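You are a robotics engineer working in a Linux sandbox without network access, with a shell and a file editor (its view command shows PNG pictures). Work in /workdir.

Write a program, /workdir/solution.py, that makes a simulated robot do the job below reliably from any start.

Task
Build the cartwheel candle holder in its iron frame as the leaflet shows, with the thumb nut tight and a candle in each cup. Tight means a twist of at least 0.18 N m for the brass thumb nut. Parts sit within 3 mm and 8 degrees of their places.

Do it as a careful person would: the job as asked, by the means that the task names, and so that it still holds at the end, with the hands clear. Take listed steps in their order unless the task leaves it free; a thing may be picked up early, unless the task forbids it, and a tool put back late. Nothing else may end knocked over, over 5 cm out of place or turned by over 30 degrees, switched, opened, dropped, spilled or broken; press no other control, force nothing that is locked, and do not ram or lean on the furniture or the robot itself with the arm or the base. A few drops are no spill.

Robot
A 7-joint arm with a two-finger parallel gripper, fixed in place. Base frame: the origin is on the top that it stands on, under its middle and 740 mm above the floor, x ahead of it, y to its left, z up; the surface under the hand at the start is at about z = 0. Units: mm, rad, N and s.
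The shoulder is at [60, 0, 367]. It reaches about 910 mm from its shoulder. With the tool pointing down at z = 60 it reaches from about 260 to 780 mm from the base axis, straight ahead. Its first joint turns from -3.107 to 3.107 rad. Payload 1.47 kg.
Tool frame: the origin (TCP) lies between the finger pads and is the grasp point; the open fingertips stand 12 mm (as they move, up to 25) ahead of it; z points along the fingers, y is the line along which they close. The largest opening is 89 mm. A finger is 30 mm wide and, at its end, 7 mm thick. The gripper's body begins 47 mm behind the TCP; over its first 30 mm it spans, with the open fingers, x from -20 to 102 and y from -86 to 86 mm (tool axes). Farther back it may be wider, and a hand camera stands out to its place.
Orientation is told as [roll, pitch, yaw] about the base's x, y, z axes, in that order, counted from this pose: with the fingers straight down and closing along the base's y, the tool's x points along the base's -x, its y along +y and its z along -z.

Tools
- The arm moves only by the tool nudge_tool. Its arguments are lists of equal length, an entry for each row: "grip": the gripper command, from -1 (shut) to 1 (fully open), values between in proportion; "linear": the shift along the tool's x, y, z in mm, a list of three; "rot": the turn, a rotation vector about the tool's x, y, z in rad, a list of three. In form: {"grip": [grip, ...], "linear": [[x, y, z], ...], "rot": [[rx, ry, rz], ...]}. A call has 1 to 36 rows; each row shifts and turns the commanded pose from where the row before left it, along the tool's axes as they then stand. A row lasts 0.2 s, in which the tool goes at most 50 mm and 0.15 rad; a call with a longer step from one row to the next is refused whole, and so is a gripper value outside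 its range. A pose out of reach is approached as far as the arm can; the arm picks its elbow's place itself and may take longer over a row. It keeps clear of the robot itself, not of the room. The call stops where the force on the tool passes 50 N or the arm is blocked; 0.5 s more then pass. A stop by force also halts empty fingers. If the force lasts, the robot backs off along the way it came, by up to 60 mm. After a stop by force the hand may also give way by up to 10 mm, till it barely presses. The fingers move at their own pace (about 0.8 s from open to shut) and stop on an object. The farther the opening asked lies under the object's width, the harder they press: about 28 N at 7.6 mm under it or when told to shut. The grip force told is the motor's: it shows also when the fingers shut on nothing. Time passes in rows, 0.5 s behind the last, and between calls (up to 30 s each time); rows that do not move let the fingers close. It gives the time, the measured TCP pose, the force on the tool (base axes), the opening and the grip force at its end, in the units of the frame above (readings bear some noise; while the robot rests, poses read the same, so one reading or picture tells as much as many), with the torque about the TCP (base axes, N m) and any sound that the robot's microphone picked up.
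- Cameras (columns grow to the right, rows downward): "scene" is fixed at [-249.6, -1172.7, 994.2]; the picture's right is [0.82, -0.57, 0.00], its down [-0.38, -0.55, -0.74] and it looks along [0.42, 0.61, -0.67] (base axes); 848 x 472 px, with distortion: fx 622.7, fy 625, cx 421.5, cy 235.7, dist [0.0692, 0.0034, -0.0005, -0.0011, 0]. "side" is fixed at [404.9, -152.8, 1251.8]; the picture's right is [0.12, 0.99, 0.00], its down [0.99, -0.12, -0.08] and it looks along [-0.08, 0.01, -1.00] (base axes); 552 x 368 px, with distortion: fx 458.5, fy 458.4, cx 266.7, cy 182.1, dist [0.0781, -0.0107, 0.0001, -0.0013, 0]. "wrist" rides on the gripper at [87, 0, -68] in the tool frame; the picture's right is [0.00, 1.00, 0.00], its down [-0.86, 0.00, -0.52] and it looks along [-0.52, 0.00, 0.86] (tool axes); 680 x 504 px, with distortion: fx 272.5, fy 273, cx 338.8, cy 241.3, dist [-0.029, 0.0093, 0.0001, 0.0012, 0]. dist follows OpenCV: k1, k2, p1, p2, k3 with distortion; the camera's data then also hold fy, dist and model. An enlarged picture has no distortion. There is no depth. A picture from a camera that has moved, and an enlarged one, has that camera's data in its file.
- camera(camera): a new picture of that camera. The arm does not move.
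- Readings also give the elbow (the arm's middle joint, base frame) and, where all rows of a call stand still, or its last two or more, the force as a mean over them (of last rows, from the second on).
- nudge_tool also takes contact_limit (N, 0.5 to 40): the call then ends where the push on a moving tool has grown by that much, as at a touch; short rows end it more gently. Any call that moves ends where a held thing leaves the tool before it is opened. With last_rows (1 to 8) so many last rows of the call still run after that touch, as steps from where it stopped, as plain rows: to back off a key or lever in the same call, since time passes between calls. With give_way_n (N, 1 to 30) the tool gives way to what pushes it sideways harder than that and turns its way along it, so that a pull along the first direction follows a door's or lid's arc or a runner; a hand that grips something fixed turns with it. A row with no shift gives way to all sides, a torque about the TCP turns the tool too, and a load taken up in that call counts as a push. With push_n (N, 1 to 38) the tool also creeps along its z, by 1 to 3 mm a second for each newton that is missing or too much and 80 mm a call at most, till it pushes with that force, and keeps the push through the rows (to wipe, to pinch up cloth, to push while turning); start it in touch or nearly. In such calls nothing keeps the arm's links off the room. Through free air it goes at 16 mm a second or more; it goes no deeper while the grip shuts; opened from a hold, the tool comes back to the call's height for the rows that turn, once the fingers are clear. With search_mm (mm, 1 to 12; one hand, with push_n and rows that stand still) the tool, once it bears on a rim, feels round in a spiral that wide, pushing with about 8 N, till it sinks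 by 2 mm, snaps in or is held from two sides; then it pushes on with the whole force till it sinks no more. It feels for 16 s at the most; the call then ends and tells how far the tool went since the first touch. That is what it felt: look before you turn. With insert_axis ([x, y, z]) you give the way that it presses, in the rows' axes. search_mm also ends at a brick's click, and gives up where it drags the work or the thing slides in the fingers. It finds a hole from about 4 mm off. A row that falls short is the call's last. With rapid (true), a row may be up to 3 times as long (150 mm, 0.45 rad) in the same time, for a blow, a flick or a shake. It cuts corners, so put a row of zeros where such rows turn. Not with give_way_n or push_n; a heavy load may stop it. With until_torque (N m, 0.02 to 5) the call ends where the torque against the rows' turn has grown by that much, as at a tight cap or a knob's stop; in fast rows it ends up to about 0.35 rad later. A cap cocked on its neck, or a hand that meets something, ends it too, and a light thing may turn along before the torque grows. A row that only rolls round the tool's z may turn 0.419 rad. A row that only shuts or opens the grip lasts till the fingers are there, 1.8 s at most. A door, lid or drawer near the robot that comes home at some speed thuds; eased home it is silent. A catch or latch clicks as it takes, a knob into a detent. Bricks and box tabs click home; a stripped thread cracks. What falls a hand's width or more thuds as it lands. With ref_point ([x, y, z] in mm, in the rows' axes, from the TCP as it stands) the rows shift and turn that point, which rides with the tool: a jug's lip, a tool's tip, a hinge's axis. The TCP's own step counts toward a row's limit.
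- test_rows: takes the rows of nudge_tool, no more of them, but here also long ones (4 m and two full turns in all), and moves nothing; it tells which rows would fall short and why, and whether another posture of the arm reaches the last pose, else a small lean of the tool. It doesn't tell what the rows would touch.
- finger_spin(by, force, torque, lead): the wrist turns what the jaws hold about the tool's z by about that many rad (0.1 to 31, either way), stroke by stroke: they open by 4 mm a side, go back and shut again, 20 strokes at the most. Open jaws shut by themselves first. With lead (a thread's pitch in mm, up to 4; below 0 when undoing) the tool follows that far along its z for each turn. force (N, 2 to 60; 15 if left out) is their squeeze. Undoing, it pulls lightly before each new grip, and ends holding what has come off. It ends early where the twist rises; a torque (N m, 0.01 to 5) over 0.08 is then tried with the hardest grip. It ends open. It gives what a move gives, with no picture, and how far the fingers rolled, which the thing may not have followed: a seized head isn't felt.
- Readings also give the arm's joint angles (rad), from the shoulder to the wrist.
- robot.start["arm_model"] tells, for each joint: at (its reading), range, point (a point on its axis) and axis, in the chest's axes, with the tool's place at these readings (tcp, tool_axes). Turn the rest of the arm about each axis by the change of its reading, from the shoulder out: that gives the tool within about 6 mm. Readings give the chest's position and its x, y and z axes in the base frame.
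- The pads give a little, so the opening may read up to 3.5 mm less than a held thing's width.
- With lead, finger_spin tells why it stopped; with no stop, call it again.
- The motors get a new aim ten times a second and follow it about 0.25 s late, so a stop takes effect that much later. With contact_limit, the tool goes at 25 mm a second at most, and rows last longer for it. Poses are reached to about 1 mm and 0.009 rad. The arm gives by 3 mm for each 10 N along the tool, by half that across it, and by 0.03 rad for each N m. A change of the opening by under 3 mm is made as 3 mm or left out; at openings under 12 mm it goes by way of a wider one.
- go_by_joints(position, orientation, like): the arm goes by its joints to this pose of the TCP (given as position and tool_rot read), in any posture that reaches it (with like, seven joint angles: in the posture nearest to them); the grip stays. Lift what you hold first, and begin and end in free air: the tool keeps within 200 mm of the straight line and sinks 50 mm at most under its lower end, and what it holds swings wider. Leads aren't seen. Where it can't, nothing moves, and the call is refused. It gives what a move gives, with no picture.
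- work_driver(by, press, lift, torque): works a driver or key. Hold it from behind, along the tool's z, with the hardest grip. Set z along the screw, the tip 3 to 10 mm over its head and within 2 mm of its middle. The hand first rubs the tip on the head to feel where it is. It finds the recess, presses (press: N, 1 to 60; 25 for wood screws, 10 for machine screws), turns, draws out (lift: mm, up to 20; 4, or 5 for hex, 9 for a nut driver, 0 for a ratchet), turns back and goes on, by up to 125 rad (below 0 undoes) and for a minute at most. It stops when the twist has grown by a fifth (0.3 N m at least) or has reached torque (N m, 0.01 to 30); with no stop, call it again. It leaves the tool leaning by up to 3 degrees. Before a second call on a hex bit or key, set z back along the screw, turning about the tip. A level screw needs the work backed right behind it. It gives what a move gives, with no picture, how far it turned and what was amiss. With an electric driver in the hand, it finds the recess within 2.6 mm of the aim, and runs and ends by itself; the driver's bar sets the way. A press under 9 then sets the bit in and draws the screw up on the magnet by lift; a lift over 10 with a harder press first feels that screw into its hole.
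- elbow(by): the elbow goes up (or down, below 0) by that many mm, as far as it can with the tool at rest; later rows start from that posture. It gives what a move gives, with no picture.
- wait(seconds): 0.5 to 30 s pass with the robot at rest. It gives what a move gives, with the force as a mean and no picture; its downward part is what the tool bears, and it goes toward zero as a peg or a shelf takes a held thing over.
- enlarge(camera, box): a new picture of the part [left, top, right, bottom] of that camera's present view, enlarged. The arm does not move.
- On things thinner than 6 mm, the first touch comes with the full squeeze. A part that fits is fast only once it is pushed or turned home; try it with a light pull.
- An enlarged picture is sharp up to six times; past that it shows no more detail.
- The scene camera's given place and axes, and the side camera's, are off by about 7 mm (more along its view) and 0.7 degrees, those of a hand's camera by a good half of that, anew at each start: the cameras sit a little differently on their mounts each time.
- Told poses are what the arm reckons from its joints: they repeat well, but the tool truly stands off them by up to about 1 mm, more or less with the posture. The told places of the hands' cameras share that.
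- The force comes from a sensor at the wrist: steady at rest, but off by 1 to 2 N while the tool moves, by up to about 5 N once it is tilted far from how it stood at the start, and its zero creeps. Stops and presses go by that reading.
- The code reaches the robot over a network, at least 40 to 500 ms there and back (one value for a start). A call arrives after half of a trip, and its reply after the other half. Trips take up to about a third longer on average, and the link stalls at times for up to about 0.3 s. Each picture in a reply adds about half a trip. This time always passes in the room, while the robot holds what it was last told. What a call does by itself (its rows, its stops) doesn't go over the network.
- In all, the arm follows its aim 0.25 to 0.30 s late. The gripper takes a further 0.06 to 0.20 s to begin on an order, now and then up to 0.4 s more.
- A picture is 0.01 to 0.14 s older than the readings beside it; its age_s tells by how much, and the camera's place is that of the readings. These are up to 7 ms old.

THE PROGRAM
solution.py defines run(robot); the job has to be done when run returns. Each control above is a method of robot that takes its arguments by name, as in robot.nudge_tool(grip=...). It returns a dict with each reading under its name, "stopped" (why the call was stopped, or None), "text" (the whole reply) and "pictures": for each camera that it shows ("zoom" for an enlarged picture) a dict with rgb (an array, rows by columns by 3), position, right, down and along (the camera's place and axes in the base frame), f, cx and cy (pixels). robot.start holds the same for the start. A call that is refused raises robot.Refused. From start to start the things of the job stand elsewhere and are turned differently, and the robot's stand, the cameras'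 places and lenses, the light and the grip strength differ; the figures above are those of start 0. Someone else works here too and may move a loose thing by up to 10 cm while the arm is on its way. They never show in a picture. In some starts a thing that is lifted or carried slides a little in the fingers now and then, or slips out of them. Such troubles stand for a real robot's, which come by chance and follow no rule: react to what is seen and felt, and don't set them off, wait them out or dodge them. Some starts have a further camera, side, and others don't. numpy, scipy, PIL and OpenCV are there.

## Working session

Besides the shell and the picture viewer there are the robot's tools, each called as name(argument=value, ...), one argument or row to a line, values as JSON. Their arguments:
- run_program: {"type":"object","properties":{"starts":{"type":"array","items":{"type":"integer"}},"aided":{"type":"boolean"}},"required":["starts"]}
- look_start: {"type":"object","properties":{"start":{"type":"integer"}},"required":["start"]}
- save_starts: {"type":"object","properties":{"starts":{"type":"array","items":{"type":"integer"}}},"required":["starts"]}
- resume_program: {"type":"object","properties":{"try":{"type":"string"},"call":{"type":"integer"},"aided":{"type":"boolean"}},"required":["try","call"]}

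Start 0 reads:
time_s: 0.0
position: [462.3, -7.5, 280.8]
tool_rot: [0.002, 0.0, 0.001]
ft_force: [0.0, 0.0, 0.0]
moment: [0.0, 0.0, 0.0]
finger_gap: 88.8
gripper_force: 0.0
joint angles: [1.356, -0.604, -1.241, 2.323, -0.635, 1.127, -2.656]
elbow: [76.0, -158.9, 618.0]
chest position: [-0.1, -0.1, 367.1]
chest axes: [[1.0, 0.0004, 0.0], [-0.0004, 1.0, 0.0], [0.0, 0.0, 1.0]]
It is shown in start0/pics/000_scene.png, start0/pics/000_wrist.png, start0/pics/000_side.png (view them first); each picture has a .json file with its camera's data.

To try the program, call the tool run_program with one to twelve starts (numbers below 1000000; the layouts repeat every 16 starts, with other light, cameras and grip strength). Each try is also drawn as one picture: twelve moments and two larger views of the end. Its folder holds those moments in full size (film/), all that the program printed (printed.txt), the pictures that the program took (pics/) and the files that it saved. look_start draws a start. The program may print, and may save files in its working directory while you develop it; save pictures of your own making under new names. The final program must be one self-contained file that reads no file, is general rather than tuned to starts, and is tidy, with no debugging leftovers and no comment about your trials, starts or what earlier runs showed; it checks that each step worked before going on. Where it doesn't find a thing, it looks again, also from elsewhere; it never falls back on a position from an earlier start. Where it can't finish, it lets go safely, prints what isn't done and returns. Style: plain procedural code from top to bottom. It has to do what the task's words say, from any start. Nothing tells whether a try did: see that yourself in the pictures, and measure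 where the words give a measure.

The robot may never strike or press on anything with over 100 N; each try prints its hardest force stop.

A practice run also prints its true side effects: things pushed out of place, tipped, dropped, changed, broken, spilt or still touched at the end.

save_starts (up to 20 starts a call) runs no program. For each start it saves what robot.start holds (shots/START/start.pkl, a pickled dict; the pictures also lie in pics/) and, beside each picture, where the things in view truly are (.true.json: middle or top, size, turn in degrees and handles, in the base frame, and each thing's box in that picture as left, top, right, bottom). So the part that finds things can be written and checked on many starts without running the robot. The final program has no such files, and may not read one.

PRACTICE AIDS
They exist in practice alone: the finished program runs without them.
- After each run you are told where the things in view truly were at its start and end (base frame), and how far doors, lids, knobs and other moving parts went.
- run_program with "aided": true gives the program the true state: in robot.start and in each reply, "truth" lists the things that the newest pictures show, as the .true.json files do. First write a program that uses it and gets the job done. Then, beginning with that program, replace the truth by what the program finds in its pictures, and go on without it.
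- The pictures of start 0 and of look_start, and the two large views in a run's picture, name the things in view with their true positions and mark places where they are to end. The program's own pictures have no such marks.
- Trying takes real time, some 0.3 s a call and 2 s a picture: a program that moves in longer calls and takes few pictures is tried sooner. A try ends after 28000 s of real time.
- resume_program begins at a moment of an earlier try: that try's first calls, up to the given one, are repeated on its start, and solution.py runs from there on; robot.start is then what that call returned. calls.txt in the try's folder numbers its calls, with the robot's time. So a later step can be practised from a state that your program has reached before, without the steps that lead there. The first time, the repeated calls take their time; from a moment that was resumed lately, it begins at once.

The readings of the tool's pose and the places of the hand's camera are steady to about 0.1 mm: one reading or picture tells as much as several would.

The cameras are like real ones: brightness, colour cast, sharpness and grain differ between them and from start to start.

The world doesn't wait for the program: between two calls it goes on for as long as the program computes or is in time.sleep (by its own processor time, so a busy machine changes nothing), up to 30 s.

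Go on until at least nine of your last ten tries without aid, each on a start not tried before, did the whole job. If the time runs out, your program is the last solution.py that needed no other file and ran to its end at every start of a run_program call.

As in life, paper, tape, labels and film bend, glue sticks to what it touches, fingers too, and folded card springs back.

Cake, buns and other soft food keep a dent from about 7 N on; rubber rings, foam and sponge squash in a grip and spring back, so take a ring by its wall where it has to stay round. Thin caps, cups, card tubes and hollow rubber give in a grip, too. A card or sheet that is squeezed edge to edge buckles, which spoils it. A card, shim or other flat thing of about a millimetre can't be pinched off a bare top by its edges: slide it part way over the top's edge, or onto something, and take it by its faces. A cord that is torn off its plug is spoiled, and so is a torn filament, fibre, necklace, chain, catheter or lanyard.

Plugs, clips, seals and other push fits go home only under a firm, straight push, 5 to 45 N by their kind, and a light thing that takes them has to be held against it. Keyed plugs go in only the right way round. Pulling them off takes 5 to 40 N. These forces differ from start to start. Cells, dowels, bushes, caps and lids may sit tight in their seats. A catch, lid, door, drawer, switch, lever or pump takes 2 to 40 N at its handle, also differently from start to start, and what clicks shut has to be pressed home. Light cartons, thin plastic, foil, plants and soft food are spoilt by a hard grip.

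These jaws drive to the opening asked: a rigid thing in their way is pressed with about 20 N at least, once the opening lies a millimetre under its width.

```bash
cd /workdir; ls -laR . | head -50; cat start0/pics/*.json
```

```text
.:
total 16
drwxr-xr-x  4 agent agent 4096 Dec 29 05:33 .
drwxr-xr-x 22 root  root  4096 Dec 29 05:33 ..
drwxr-xr-x  2 agent agent 4096 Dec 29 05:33 pics
drwxr-xr-x  3 agent agent 4096 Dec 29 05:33 start0

./pics:
total 8
drwxr-xr-x 2 agent agent 4096 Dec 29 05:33 .
drwxr-xr-x 4 agent agent 4096 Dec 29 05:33 ..

./start0:
total 12
drwxr-xr-x 3 agent agent 4096 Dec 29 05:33 .
drwxr-xr-x 4 agent agent 4096 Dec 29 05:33 ..
drwxr-xr-x 2 agent agent 4096 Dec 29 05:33 pics

./start0/pics:
total 1436
drwxr-xr-x 2 agent agent   4096 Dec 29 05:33 .
drwxr-xr-x 3 agent agent   4096 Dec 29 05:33 ..
-rw-r--r-- 1 agent agent    277 Jan  1  1970 000_scene.json
-rw-r--r-- 1 agent agent 626348 Jan  1  1970 000_scene.png
-rw-r--r-- 1 agent agent    275 Jan  1  1970 000_side.json
-rw-r--r-- 1 agent agent 297455 Jan  1  1970 000_side.png
-rw-r--r-- 1 agent agent    268 Jan  1  1970 000_wrist.json
-rw-r--r-- 1 agent agent 521671 Jan  1  1970 000_wrist.png
{"position": [-249.6, -1172.7, 994.2], "right": [0.8211, -0.5708, 0.0], "down": [-0.3825, -0.5502, -0.7423], "along": [0.4237, 0.6095, -0.6701], "f": 622.7, "cx": 421.5, "cy": 235.7, "fy": 625.0, "dist": [0.0692, 0.0034, -0.0005, -0.0011, 0], "model": "radial", "age_s": 0.115}{"position": [404.9, -152.8, 1251.8], "right": [0.1199, 0.9928, 0.0], "down": [0.9894, -0.1195, -0.0824], "along": [-0.0818, 0.0099, -0.9966], "f": 458.5, "cx": 266.7, "cy": 182.1, "fy": 458.4, "dist": [0.0781, -0.0107, 0.0001, -0.0013, 0], "model": "radial", "age_s": 0.103}{"position": [375.2, -8.2, 347.9], "right": [0.0011, 1.0, 0.0019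], "down": [0.8552, -0.0019, 0.5183], "along": [0.5183, 0.0011, -0.8552], "f": 272.5, "cx": 338.8, "cy": 241.3, "fy": 273.0, "dist": [-0.029, 0.0093, 0.0001, 0.0012, 0], "model": "radial", "age_s": 0.022}
```

View /workdir/start0/pics/000_scene.png

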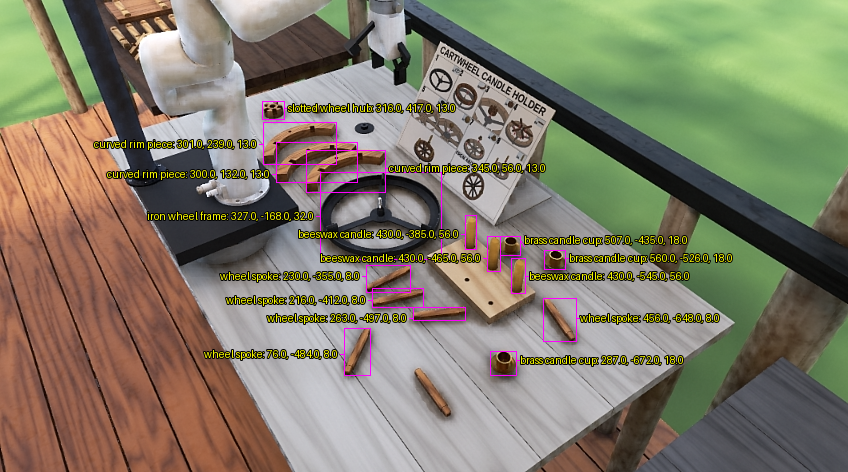

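View /workdir/start0/pics/000_wrist.png

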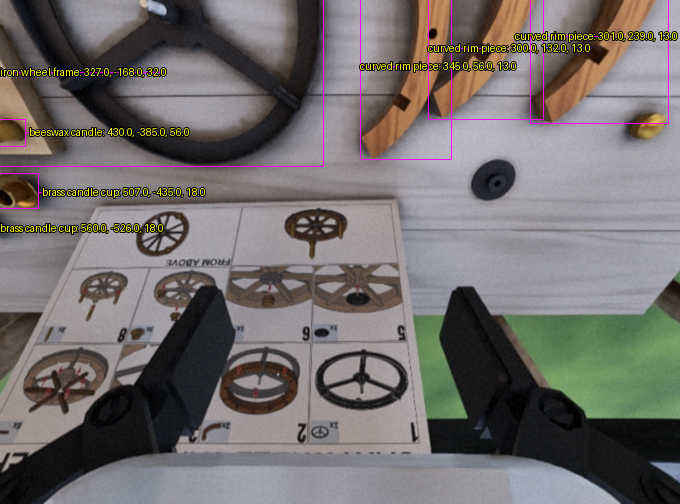

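View /workdir/start0/pics/000_side.png

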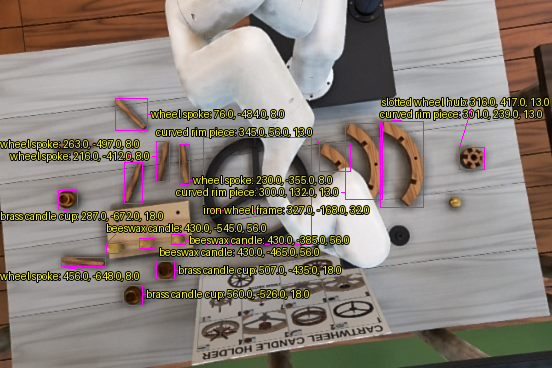

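save_starts(
  starts=[0,1,2,3,4,5,6,7,8,9,10,11,12,13,14,15],
)

```text
shots/0: start.pkl, pics/000_scene.true.json, pics/000_wrist.true.json, pics/000_side.true.json
shots/1: start.pkl, pics/000_scene.true.json, pics/000_wrist.true.json, pics/000_side.true.json
shots/2: start.pkl, pics/000_scene.true.json, pics/000_wrist.true.json, pics/000_side.true.json
shots/3: start.pkl, pics/000_scene.true.json, pics/000_wrist.true.json, pics/000_side.true.json
shots/4: start.pkl, pics/000_scene.true.json, pics/000_wrist.true.json, pics/000_side.true.json
shots/5: start.pkl, pics/000_scene.true.json, pics/000_wrist.true.json, pics/000_side.true.json
shots/6: start.pkl, pics/000_scene.true.json, pics/000_wrist.true.json, pics/000_side.true.json
shots/7: start.pkl, pics/000_scene.true.json, pics/000_wrist.true.json, pics/000_side.true.json
shots/8: start.pkl, pics/000_scene.true.json, pics/000_wrist.true.json, pics/000_side.true.json
shots/9: start.pkl, pics/000_scene.true.json, pics/000_wrist.true.json, pics/000_side.true.json
shots/10: start.pkl, pics/000_scene.true.json, pics/000_wrist.true.json, pics/000_side.true.json
shots/11: start.pkl, pics/000_scene.true.json, pics/000_wrist.true.json, pics/000_side.true.json
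shots/12: start.pkl, pics/000_scene.true.json, pics/000_wrist.true.json, pics/000_side.true.json
shots/13: start.pkl, pics/000_scene.true.json, pics/000_wrist.true.json, pics/000_side.true.json
shots/14: start.pkl, pics/000_scene.true.json, pics/000_wrist.true.json, pics/000_side.true.json
shots/15: start.pkl, pics/000_scene.true.json, pics/000_wrist.true.json, pics/000_side.true.json
```

```bash
cd /workdir; nproc; free -g; python3 -c "import cv2, scipy, numpy, sys; print(cv2.__version__, scipy.__version__, numpy.__version__, sys.version)"; pip list 2>/dev/null | head -50
```

```text
2
               total        used        free      shared  buff/cache   available
Mem:               3           0           3           0           0           3
Swap:              0           0           0
4.12.0 1.16.1 2.3.5 3.13.15 (main, Aug  5 2026, 12:25:43) [GCC 15.3.0]
```

```bash
cd /workdir; ls -R shots/0; python3 -c "
import pickle, json
d=pickle.load(open('shots/0/start.pkl','rb'))
for k,v in d.items():
    if k=='pictures':
        for c,p in v.items(): print(c,{a:(b.shape if a=='rgb' else b) for a,b in p.items()})
    else: print(k,':',v)
for c in ['scene','wrist','side']:
    print(c)
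    t=json.load(open(f'shots/0/pics/000_{c}.true.json'))
    if isinstance(t,dict):
        for k,v in t.items():
            if isinstance(v,list):
                for x in v: print(k,x)
            else: print(k,v)
    else:
        for x in t: print(x)
"
```

```text
shots/0:
pics
start.pkl

shots/0/pics:
000_scene.json
000_scene.png
000_scene.true.json
000_side.json
000_side.png
000_side.true.json
000_wrist.json
000_wrist.png
000_wrist.true.json
stopped : None
text : time_s: 0.0
position: [462.3, -7.5, 280.8]
tool_rot: [0.002, 0.0, 0.001]
ft_force: [0.0, 0.0, 0.0]
moment: [0.0, 0.0, 0.0]
finger_gap: 88.8
gripper_force: 0.0
joint angles: [1.356, -0.604, -1.241, 2.323, -0.635, 1.127, -2.656]
elbow: [76.0, -158.9, 618.0]
chest position: [-0.1, -0.1, 367.1]
chest axes: [[1.0, 0.0004, 0.0], [-0.0004, 1.0, 0.0], [0.0, 0.0, 1.0]]
time_s : 0.0
position : [462.3, -7.5, 280.8]
tool_rot : [0.002, 0.0, 0.001]
ft_force : [0.0, 0.0, 0.0]
moment : [0.0, 0.0, 0.0]
finger_gap : 88.8
gripper_force : 0.0
joint angles : [1.356, -0.604, -1.241, 2.323, -0.635, 1.127, -2.656]
elbow : [76.0, -158.9, 618.0]
chest position : [-0.1, -0.1, 367.1]
chest axes : [[1.0, 0.0004, 0.0], [-0.0004, 1.0, 0.0], [0.0, 0.0, 1.0]]
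scene {'position': array([ -249.6, -1172.7,   994.2]), 'right': array([ 0.8211, -0.5708,  0.    ]), 'down': array([-0.3825, -0.5502, -0.7423]), 'along': array([ 0.4237,  0.6095, -0.6701]), 'f': 622.7, 'cx': 421.5, 'cy': 235.7, 'fy': 625.0, 'dist': array([ 0.0692,  0.0034, -0.0005, -0.0011,  0.    ]), 'model': 'radial', 'age_s': 0.115, 'rgb': (472, 848, 3)}
wrist {'position': array([375.2,  -8.2, 347.9]), 'right': array([0.0011, 1.    , 0.0019]), 'down': array([ 0.8552, -0.0019,  0.5183]), 'along': array([ 0.5183,  0.0011, -0.8552]), 'f': 272.5, 'cx': 338.8, 'cy': 241.3, 'fy': 273.0, 'dist': array([-0.029 ,  0.0093,  0.0001,  0.0012,  0.    ]), 'model': 'radial', 'age_s': 0.022, 'rgb': (504, 680, 3)}
side {'position': array([ 404.9, -152.8, 1251.8]), 'right': array([0.1199, 0.9928, 0.    ]), 'down': array([ 0.9894, -0.1195, -0.0824]), 'along': array([-0.0818,  0.0099, -0.9966]), 'f': 458.5, 'cx': 266.7, 'cy': 182.1, 'fy': 458.4, 'dist': array([ 0.0781, -0.0107,  0.0001, -0.0013,  0.    ]), 'model': 'radial', 'age_s': 0.103, 'rgb': (368, 552, 3)}
arm_model : {'at': [1.35595, -0.60319, -1.24128, 2.32216, -0.63478, 1.12766, -2.65657], 'range': [[-3.05433, 3.05433], [-2.02458, 2.05949], [-3.05433, 3.05433], [-0.05236, 3.15905], [-3.05433, 3.05433], [-1.65806, 3.10669], [-3.05433, 3.05433]], 'point': [[60.0, 0.0, 0.0], [60.0, 0.0, 0.0], [24.6, -162.4, 241.3], [76.1, -159.3, 251.0], [395.0, -43.4, 160.7], [395.0, -43.4, 160.7], [462.3, -7.8, 63.7]], 'axis': [[0.0, 0.0, 1.0], [-0.977, 0.2132, 0.0], [-0.121, -0.5542, 0.8235], [-0.1499, 0.8303, 0.5367], [0.7996, 0.4211, -0.4281], [-0.4655, 0.885, 0.0011], [0.0001, 0.0013, -1.0]], 'slides': [False, False, False, False, False, False, False], 'tcp': [462.3, -7.7, -86.1], 'tool_axes': [[-1.0, 0.0008, -0.0001], [0.0008, 1.0, 0.0013], [0.0001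, 0.0013, -1.0]]}
scene
time_s 0.0
things {'name': 'iron wheel frame', 'centre': [327.0, -168.0, 32.0], 'size': [289.0, 289.0, 63.0], 'yaw': -5.0, 'tilt': 0, 'foot_top_z': [0.0, 63.0], 'box': [320, 172, 441, 259]}
things {'name': 'curved rim piece', 'centre': [345.0, 56.0, 13.0], 'size': [79.0, 238.0, 26.0], 'yaw': 91.0, 'tilt': 0, 'foot_top_z': [0.0, 26.0], 'box': [306, 150, 385, 192]}
things {'name': 'brass candle cup', 'centre': [560.0, -526.0, 18.0], 'size': [48.0, 48.0, 36.0], 'yaw': 137.0, 'tilt': 0, 'foot_top_z': [0.0, 36.0], 'box': [544, 250, 565, 269]}
things {'name': 'beeswax candle', 'centre': [430.0, -385.0, 56.0], 'size': [22.0, 22.0, 102.0], 'yaw': -90.0, 'tilt': 0, 'foot_top_z': [5.0, 107.0], 'box': [465, 215, 476, 249]}
things {'name': 'curved rim piece', 'centre': [300.0, 132.0, 13.0], 'size': [79.0, 238.0, 26.0], 'yaw': 90.0, 'tilt': 0, 'foot_top_z': [0.0, 26.0], 'box': [276, 142, 357, 182]}
things {'name': 'brass candle cup', 'centre': [287.0, -672.0, 18.0], 'size': [48.0, 48.0, 36.0], 'yaw': -83.0, 'tilt': 0, 'foot_top_z': [0.0, 36.0], 'box': [490, 351, 516, 375]}
things {'name': 'beeswax candle', 'centre': [430.0, -465.0, 56.0], 'size': [22.0, 22.0, 102.0], 'yaw': -90.0, 'tilt': 0, 'foot_top_z': [5.0, 107.0], 'box': [487, 236, 500, 271]}
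things {'name': 'curved rim piece', 'centre': [301.0, 239.0, 13.0], 'size': [79.0, 238.0, 26.0], 'yaw': 98.0, 'tilt': 0, 'foot_top_z': [0.0, 26.0], 'box': [263, 122, 336, 164]}
things {'name': 'brass candle cup', 'centre': [507.0, -435.0, 18.0], 'size': [48.0, 48.0, 36.0], 'yaw': -172.0, 'tilt': 0, 'foot_top_z': [0.0, 36.0], 'box': [500, 236, 520, 255]}
things {'name': 'beeswax candle', 'centre': [430.0, -545.0, 56.0], 'size': [22.0, 22.0, 102.0], 'yaw': -90.0, 'tilt': 0, 'foot_top_z': [5.0, 107.0], 'box': [511, 258, 525, 293]}
things {'name': 'slotted wheel hub', 'centre': [316.0, 417.0, 13.0], 'size': [55.0, 56.0, 26.0], 'yaw': -12.0, 'tilt': 0, 'foot_top_z': [0.0, 26.0], 'box': [262, 101, 284, 119]}
things {'name': 'wheel spoke', 'centre': [230.0, -355.0, 8.0], 'size': [110.0, 15.0, 15.0], 'yaw': 0.0, 'tilt': 0, 'foot_top_z': [0.0, 15.0], 'box': [366, 265, 410, 292]}
things {'name': 'wheel spoke', 'centre': [216.0, -412.0, 8.0], 'size': [110.0, 15.0, 15.0], 'yaw': 163.0, 'tilt': 0, 'foot_top_z': [0.0, 15.0], 'box': [372, 288, 423, 307]}
things {'name': 'wheel spoke', 'centre': [456.0, -648.0, 8.0], 'size': [110.0, 15.0, 15.0], 'yaw': 76.0, 'tilt': 0, 'foot_top_z': [0.0, 15.0], 'box': [543, 298, 576, 341]}
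things {'name': 'wheel spoke', 'centre': [263.0, -497.0, 8.0], 'size': [110.0, 15.0, 15.0], 'yaw': -26.0, 'tilt': 0, 'foot_top_z': [0.0, 15.0], 'box': [413, 307, 465, 320]}
things {'name': 'wheel spoke', 'centre': [76.0, -484.0, 8.0], 'size': [110.0, 15.0, 15.0], 'yaw': -142.0, 'tilt': 0, 'foot_top_z': [0.0, 15.0], 'box': [344, 328, 370, 375]}
wrist
time_s 0.0
things {'name': 'iron wheel frame', 'centre': [327.0, -168.0, 32.0], 'size': [289.0, 289.0, 63.0], 'yaw': -5.0, 'tilt': 0, 'foot_top_z': [0.0, 63.0], 'box': [-1, -24, 323, 166]}
things {'name': 'curved rim piece', 'centre': [345.0, 56.0, 13.0], 'size': [79.0, 238.0, 26.0], 'yaw': 91.0, 'tilt': 0, 'foot_top_z': [0.0, 26.0], 'box': [360, -23, 451, 159]}
things {'name': 'brass candle cup', 'centre': [560.0, -526.0, 18.0], 'size': [48.0, 48.0, 36.0], 'yaw': 137.0, 'tilt': 0, 'foot_top_z': [0.0, 36.0], 'box': [-13, 219, -2, 241]}
things {'name': 'beeswax candle', 'centre': [430.0, -385.0, 56.0], 'size': [22.0, 22.0, 102.0], 'yaw': -90.0, 'tilt': 0, 'foot_top_z': [5.0, 107.0], 'box': [-13, 119, 25, 146]}
things {'name': 'curved rim piece', 'centre': [300.0, 132.0, 13.0], 'size': [79.0, 238.0, 26.0], 'yaw': 90.0, 'tilt': 0, 'foot_top_z': [0.0, 26.0], 'box': [428, -23, 543, 119]}
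things {'name': 'brass candle cup', 'centre': [287.0, -672.0, 18.0], 'size': [48.0, 48.0, 36.0], 'yaw': -83.0, 'tilt': 0, 'foot_top_z': [0.0, 36.0]}
things {'name': 'beeswax candle', 'centre': [430.0, -465.0, 56.0], 'size': [22.0, 22.0, 102.0], 'yaw': -90.0, 'tilt': 0, 'foot_top_z': [5.0, 107.0]}
things {'name': 'curved rim piece', 'centre': [301.0, 239.0, 13.0], 'size': [79.0, 238.0, 26.0], 'yaw': 98.0, 'tilt': 0, 'foot_top_z': [0.0, 26.0], 'box': [530, -25, 668, 123]}
things {'name': 'brass candle cup', 'centre': [507.0, -435.0, 18.0], 'size': [48.0, 48.0, 36.0], 'yaw': -172.0, 'tilt': 0, 'foot_top_z': [0.0, 36.0], 'box': [-12, 173, 38, 208]}
things {'name': 'beeswax candle', 'centre': [430.0, -545.0, 56.0], 'size': [22.0, 22.0, 102.0], 'yaw': -90.0, 'tilt': 0, 'foot_top_z': [5.0, 107.0]}
things {'name': 'slotted wheel hub', 'centre': [316.0, 417.0, 13.0], 'size': [55.0, 56.0, 26.0], 'yaw': -12.0, 'tilt': 0, 'foot_top_z': [0.0, 26.0]}
things {'name': 'wheel spoke', 'centre': [230.0, -355.0, 8.0], 'size': [110.0, 15.0, 15.0], 'yaw': 0.0, 'tilt': 0, 'foot_top_z': [0.0, 15.0]}
things {'name': 'wheel spoke', 'centre': [216.0, -412.0, 8.0], 'size': [110.0, 15.0, 15.0], 'yaw': 163.0, 'tilt': 0, 'foot_top_z': [0.0, 15.0]}
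things {'name': 'wheel spoke', 'centre': [456.0, -648.0, 8.0], 'size': [110.0, 15.0, 15.0], 'yaw': 76.0, 'tilt': 0, 'foot_top_z': [0.0, 15.0]}
things {'name': 'wheel spoke', 'centre': [263.0, -497.0, 8.0], 'size': [110.0, 15.0, 15.0], 'yaw': -26.0, 'tilt': 0, 'foot_top_z': [0.0, 15.0]}
things {'name': 'wheel spoke', 'centre': [76.0, -484.0, 8.0], 'size': [110.0, 15.0, 15.0], 'yaw': -142.0, 'tilt': 0, 'foot_top_z': [0.0, 15.0]}
side
time_s 0.0
things {'name': 'iron wheel frame', 'centre': [327.0, -168.0, 32.0], 'size': [289.0, 289.0, 63.0], 'yaw': -5.0, 'tilt': 0, 'foot_top_z': [0.0, 63.0], 'box': [203, 137, 311, 244]}
things {'name': 'curved rim piece', 'centre': [345.0, 56.0, 13.0], 'size': [79.0, 238.0, 26.0], 'yaw': 91.0, 'tilt': 0, 'foot_top_z': [0.0, 26.0], 'box': [319, 143, 350, 171]}
things {'name': 'brass candle cup', 'centre': [560.0, -526.0, 18.0], 'size': [48.0, 48.0, 36.0], 'yaw': 137.0, 'tilt': 0, 'foot_top_z': [0.0, 36.0], 'box': [123, 285, 142, 305]}
things {'name': 'beeswax candle', 'centre': [430.0, -385.0, 56.0], 'size': [22.0, 22.0, 102.0], 'yaw': -90.0, 'tilt': 0, 'foot_top_z': [5.0, 107.0], 'box': [171, 234, 185, 244]}
things {'name': 'curved rim piece', 'centre': [300.0, 132.0, 13.0], 'size': [79.0, 238.0, 26.0], 'yaw': 90.0, 'tilt': 0, 'foot_top_z': [0.0, 26.0], 'box': [345, 123, 382, 199]}
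things {'name': 'brass candle cup', 'centre': [287.0, -672.0, 18.0], 'size': [48.0, 48.0, 36.0], 'yaw': -83.0, 'tilt': 0, 'foot_top_z': [0.0, 36.0], 'box': [58, 190, 77, 209]}
things {'name': 'beeswax candle', 'centre': [430.0, -465.0, 56.0], 'size': [22.0, 22.0, 102.0], 'yaw': -90.0, 'tilt': 0, 'foot_top_z': [5.0, 107.0], 'box': [139, 238, 155, 248]}
things {'name': 'curved rim piece', 'centre': [301.0, 239.0, 13.0], 'size': [79.0, 238.0, 26.0], 'yaw': 98.0, 'tilt': 0, 'foot_top_z': [0.0, 26.0], 'box': [380, 121, 423, 207]}
things {'name': 'brass candle cup', 'centre': [507.0, -435.0, 18.0], 'size': [48.0, 48.0, 36.0], 'yaw': -172.0, 'tilt': 0, 'foot_top_z': [0.0, 36.0], 'box': [156, 261, 174, 279]}
things {'name': 'beeswax candle', 'centre': [430.0, -545.0, 56.0], 'size': [22.0, 22.0, 102.0], 'yaw': -90.0, 'tilt': 0, 'foot_top_z': [5.0, 107.0], 'box': [106, 243, 125, 253]}
things {'name': 'slotted wheel hub', 'centre': [316.0, 417.0, 13.0], 'size': [55.0, 56.0, 26.0], 'yaw': -12.0, 'tilt': 0, 'foot_top_z': [0.0, 26.0], 'box': [459, 147, 484, 169]}
things {'name': 'wheel spoke', 'centre': [230.0, -355.0, 8.0], 'size': [110.0, 15.0, 15.0], 'yaw': 0.0, 'tilt': 0, 'foot_top_z': [0.0, 15.0], 'box': [179, 144, 189, 184]}
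things {'name': 'wheel spoke', 'centre': [216.0, -412.0, 8.0], 'size': [110.0, 15.0, 15.0], 'yaw': 163.0, 'tilt': 0, 'foot_top_z': [0.0, 15.0], 'box': [156, 141, 169, 181]}
things {'name': 'wheel spoke', 'centre': [456.0, -648.0, 8.0], 'size': [110.0, 15.0, 15.0], 'yaw': 76.0, 'tilt': 0, 'foot_top_z': [0.0, 15.0], 'box': [61, 257, 105, 266]}
things {'name': 'wheel spoke', 'centre': [263.0, -497.0, 8.0], 'size': [110.0, 15.0, 15.0], 'yaw': -26.0, 'tilt': 0, 'foot_top_z': [0.0, 15.0], 'box': [124, 162, 142, 203]}
things {'name': 'wheel spoke', 'centre': [76.0, -484.0, 8.0], 'size': [110.0, 15.0, 15.0], 'yaw': -142.0, 'tilt': 0, 'foot_top_z': [0.0, 15.0], 'box': [115, 98, 147, 130]}
```

```bash
cd /workdir; mkdir -p tmp; python3 -c "
import cv2, numpy as np
ims=[cv2.imread(f'shots/{i}/pics/000_scene.png') for i in range(16)]
print([i.shape for i in ims])
import os
print([os.path.exists(f'shots/{i}/pics/000_side.png') for i in range(16)])
for k in range(4):
    a=[cv2.resize(i,(848,472)) for i in ims[4*k:4*k+4]]
    cv2.imwrite(f'tmp/sc{k}.png',np.vstack([np.hstack(a[:2]),np.hstack(a[2:])]))
"
```

```text
[(472, 848, 3), (472, 848, 3), (472, 848, 3), (472, 848, 3), (472, 848, 3), (472, 848, 3), (472, 848, 3), (472, 848, 3), (472, 848, 3), (472, 848, 3), (472, 848, 3), (472, 848, 3), (472, 848, 3), (472, 848, 3), (472, 848, 3), (472, 848, 3)]
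[True, True, True, True, True, True, True, True, True, True, True, True, True, True, True, True]
```

View /workdir/tmp/sc0.png

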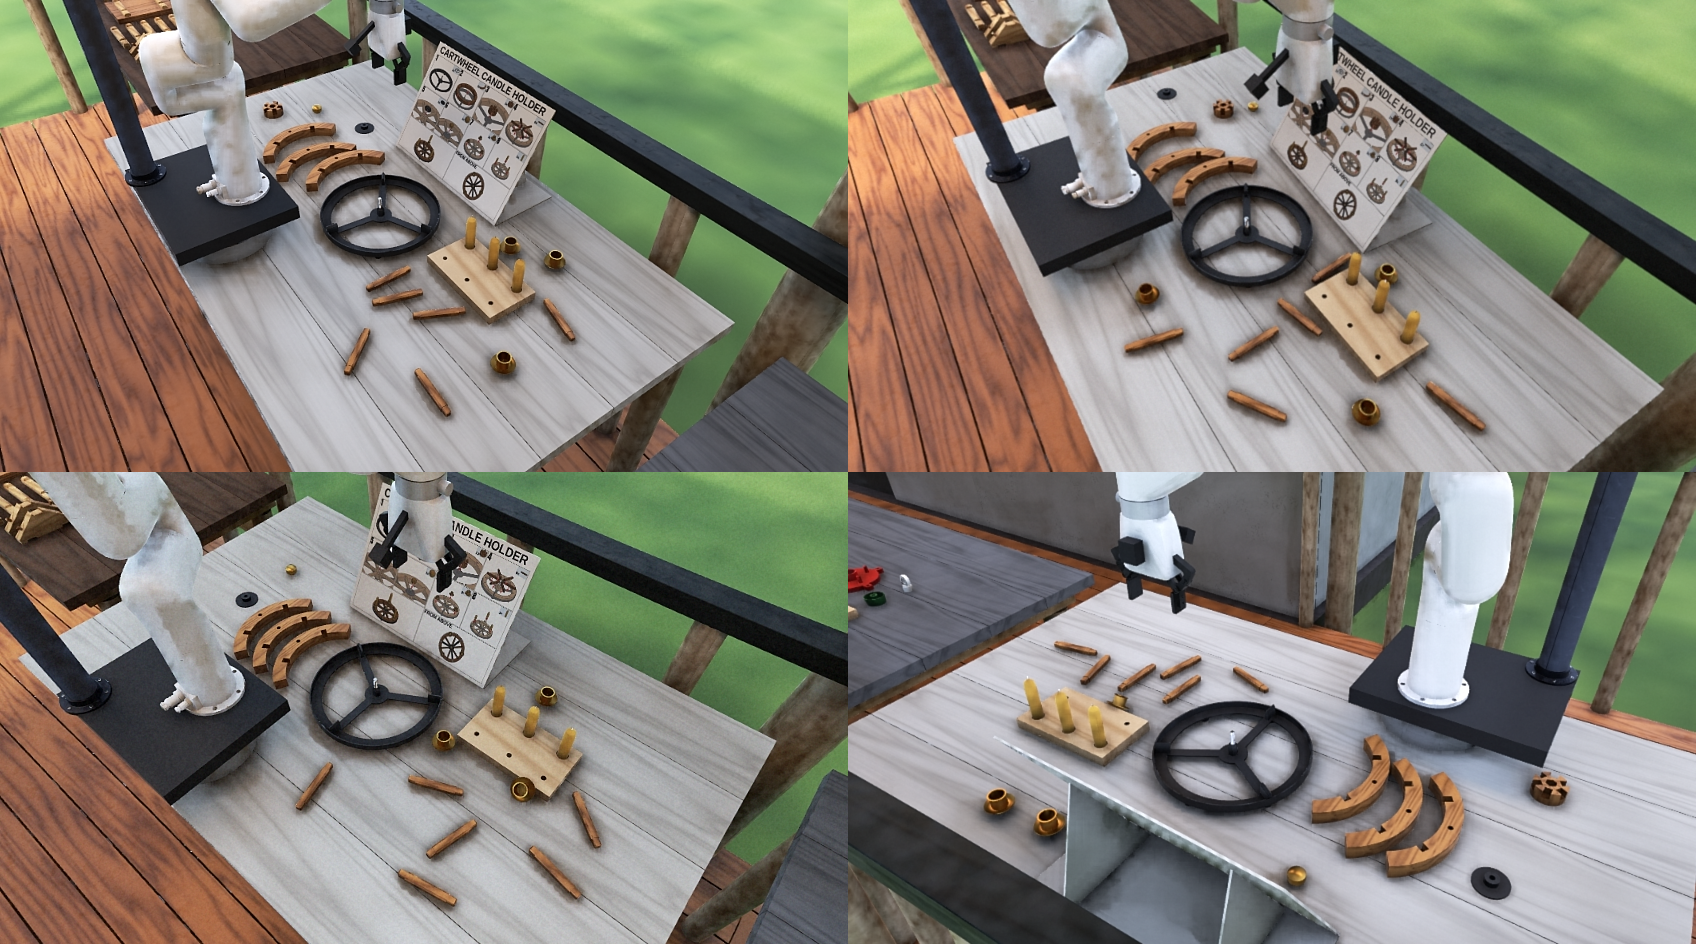

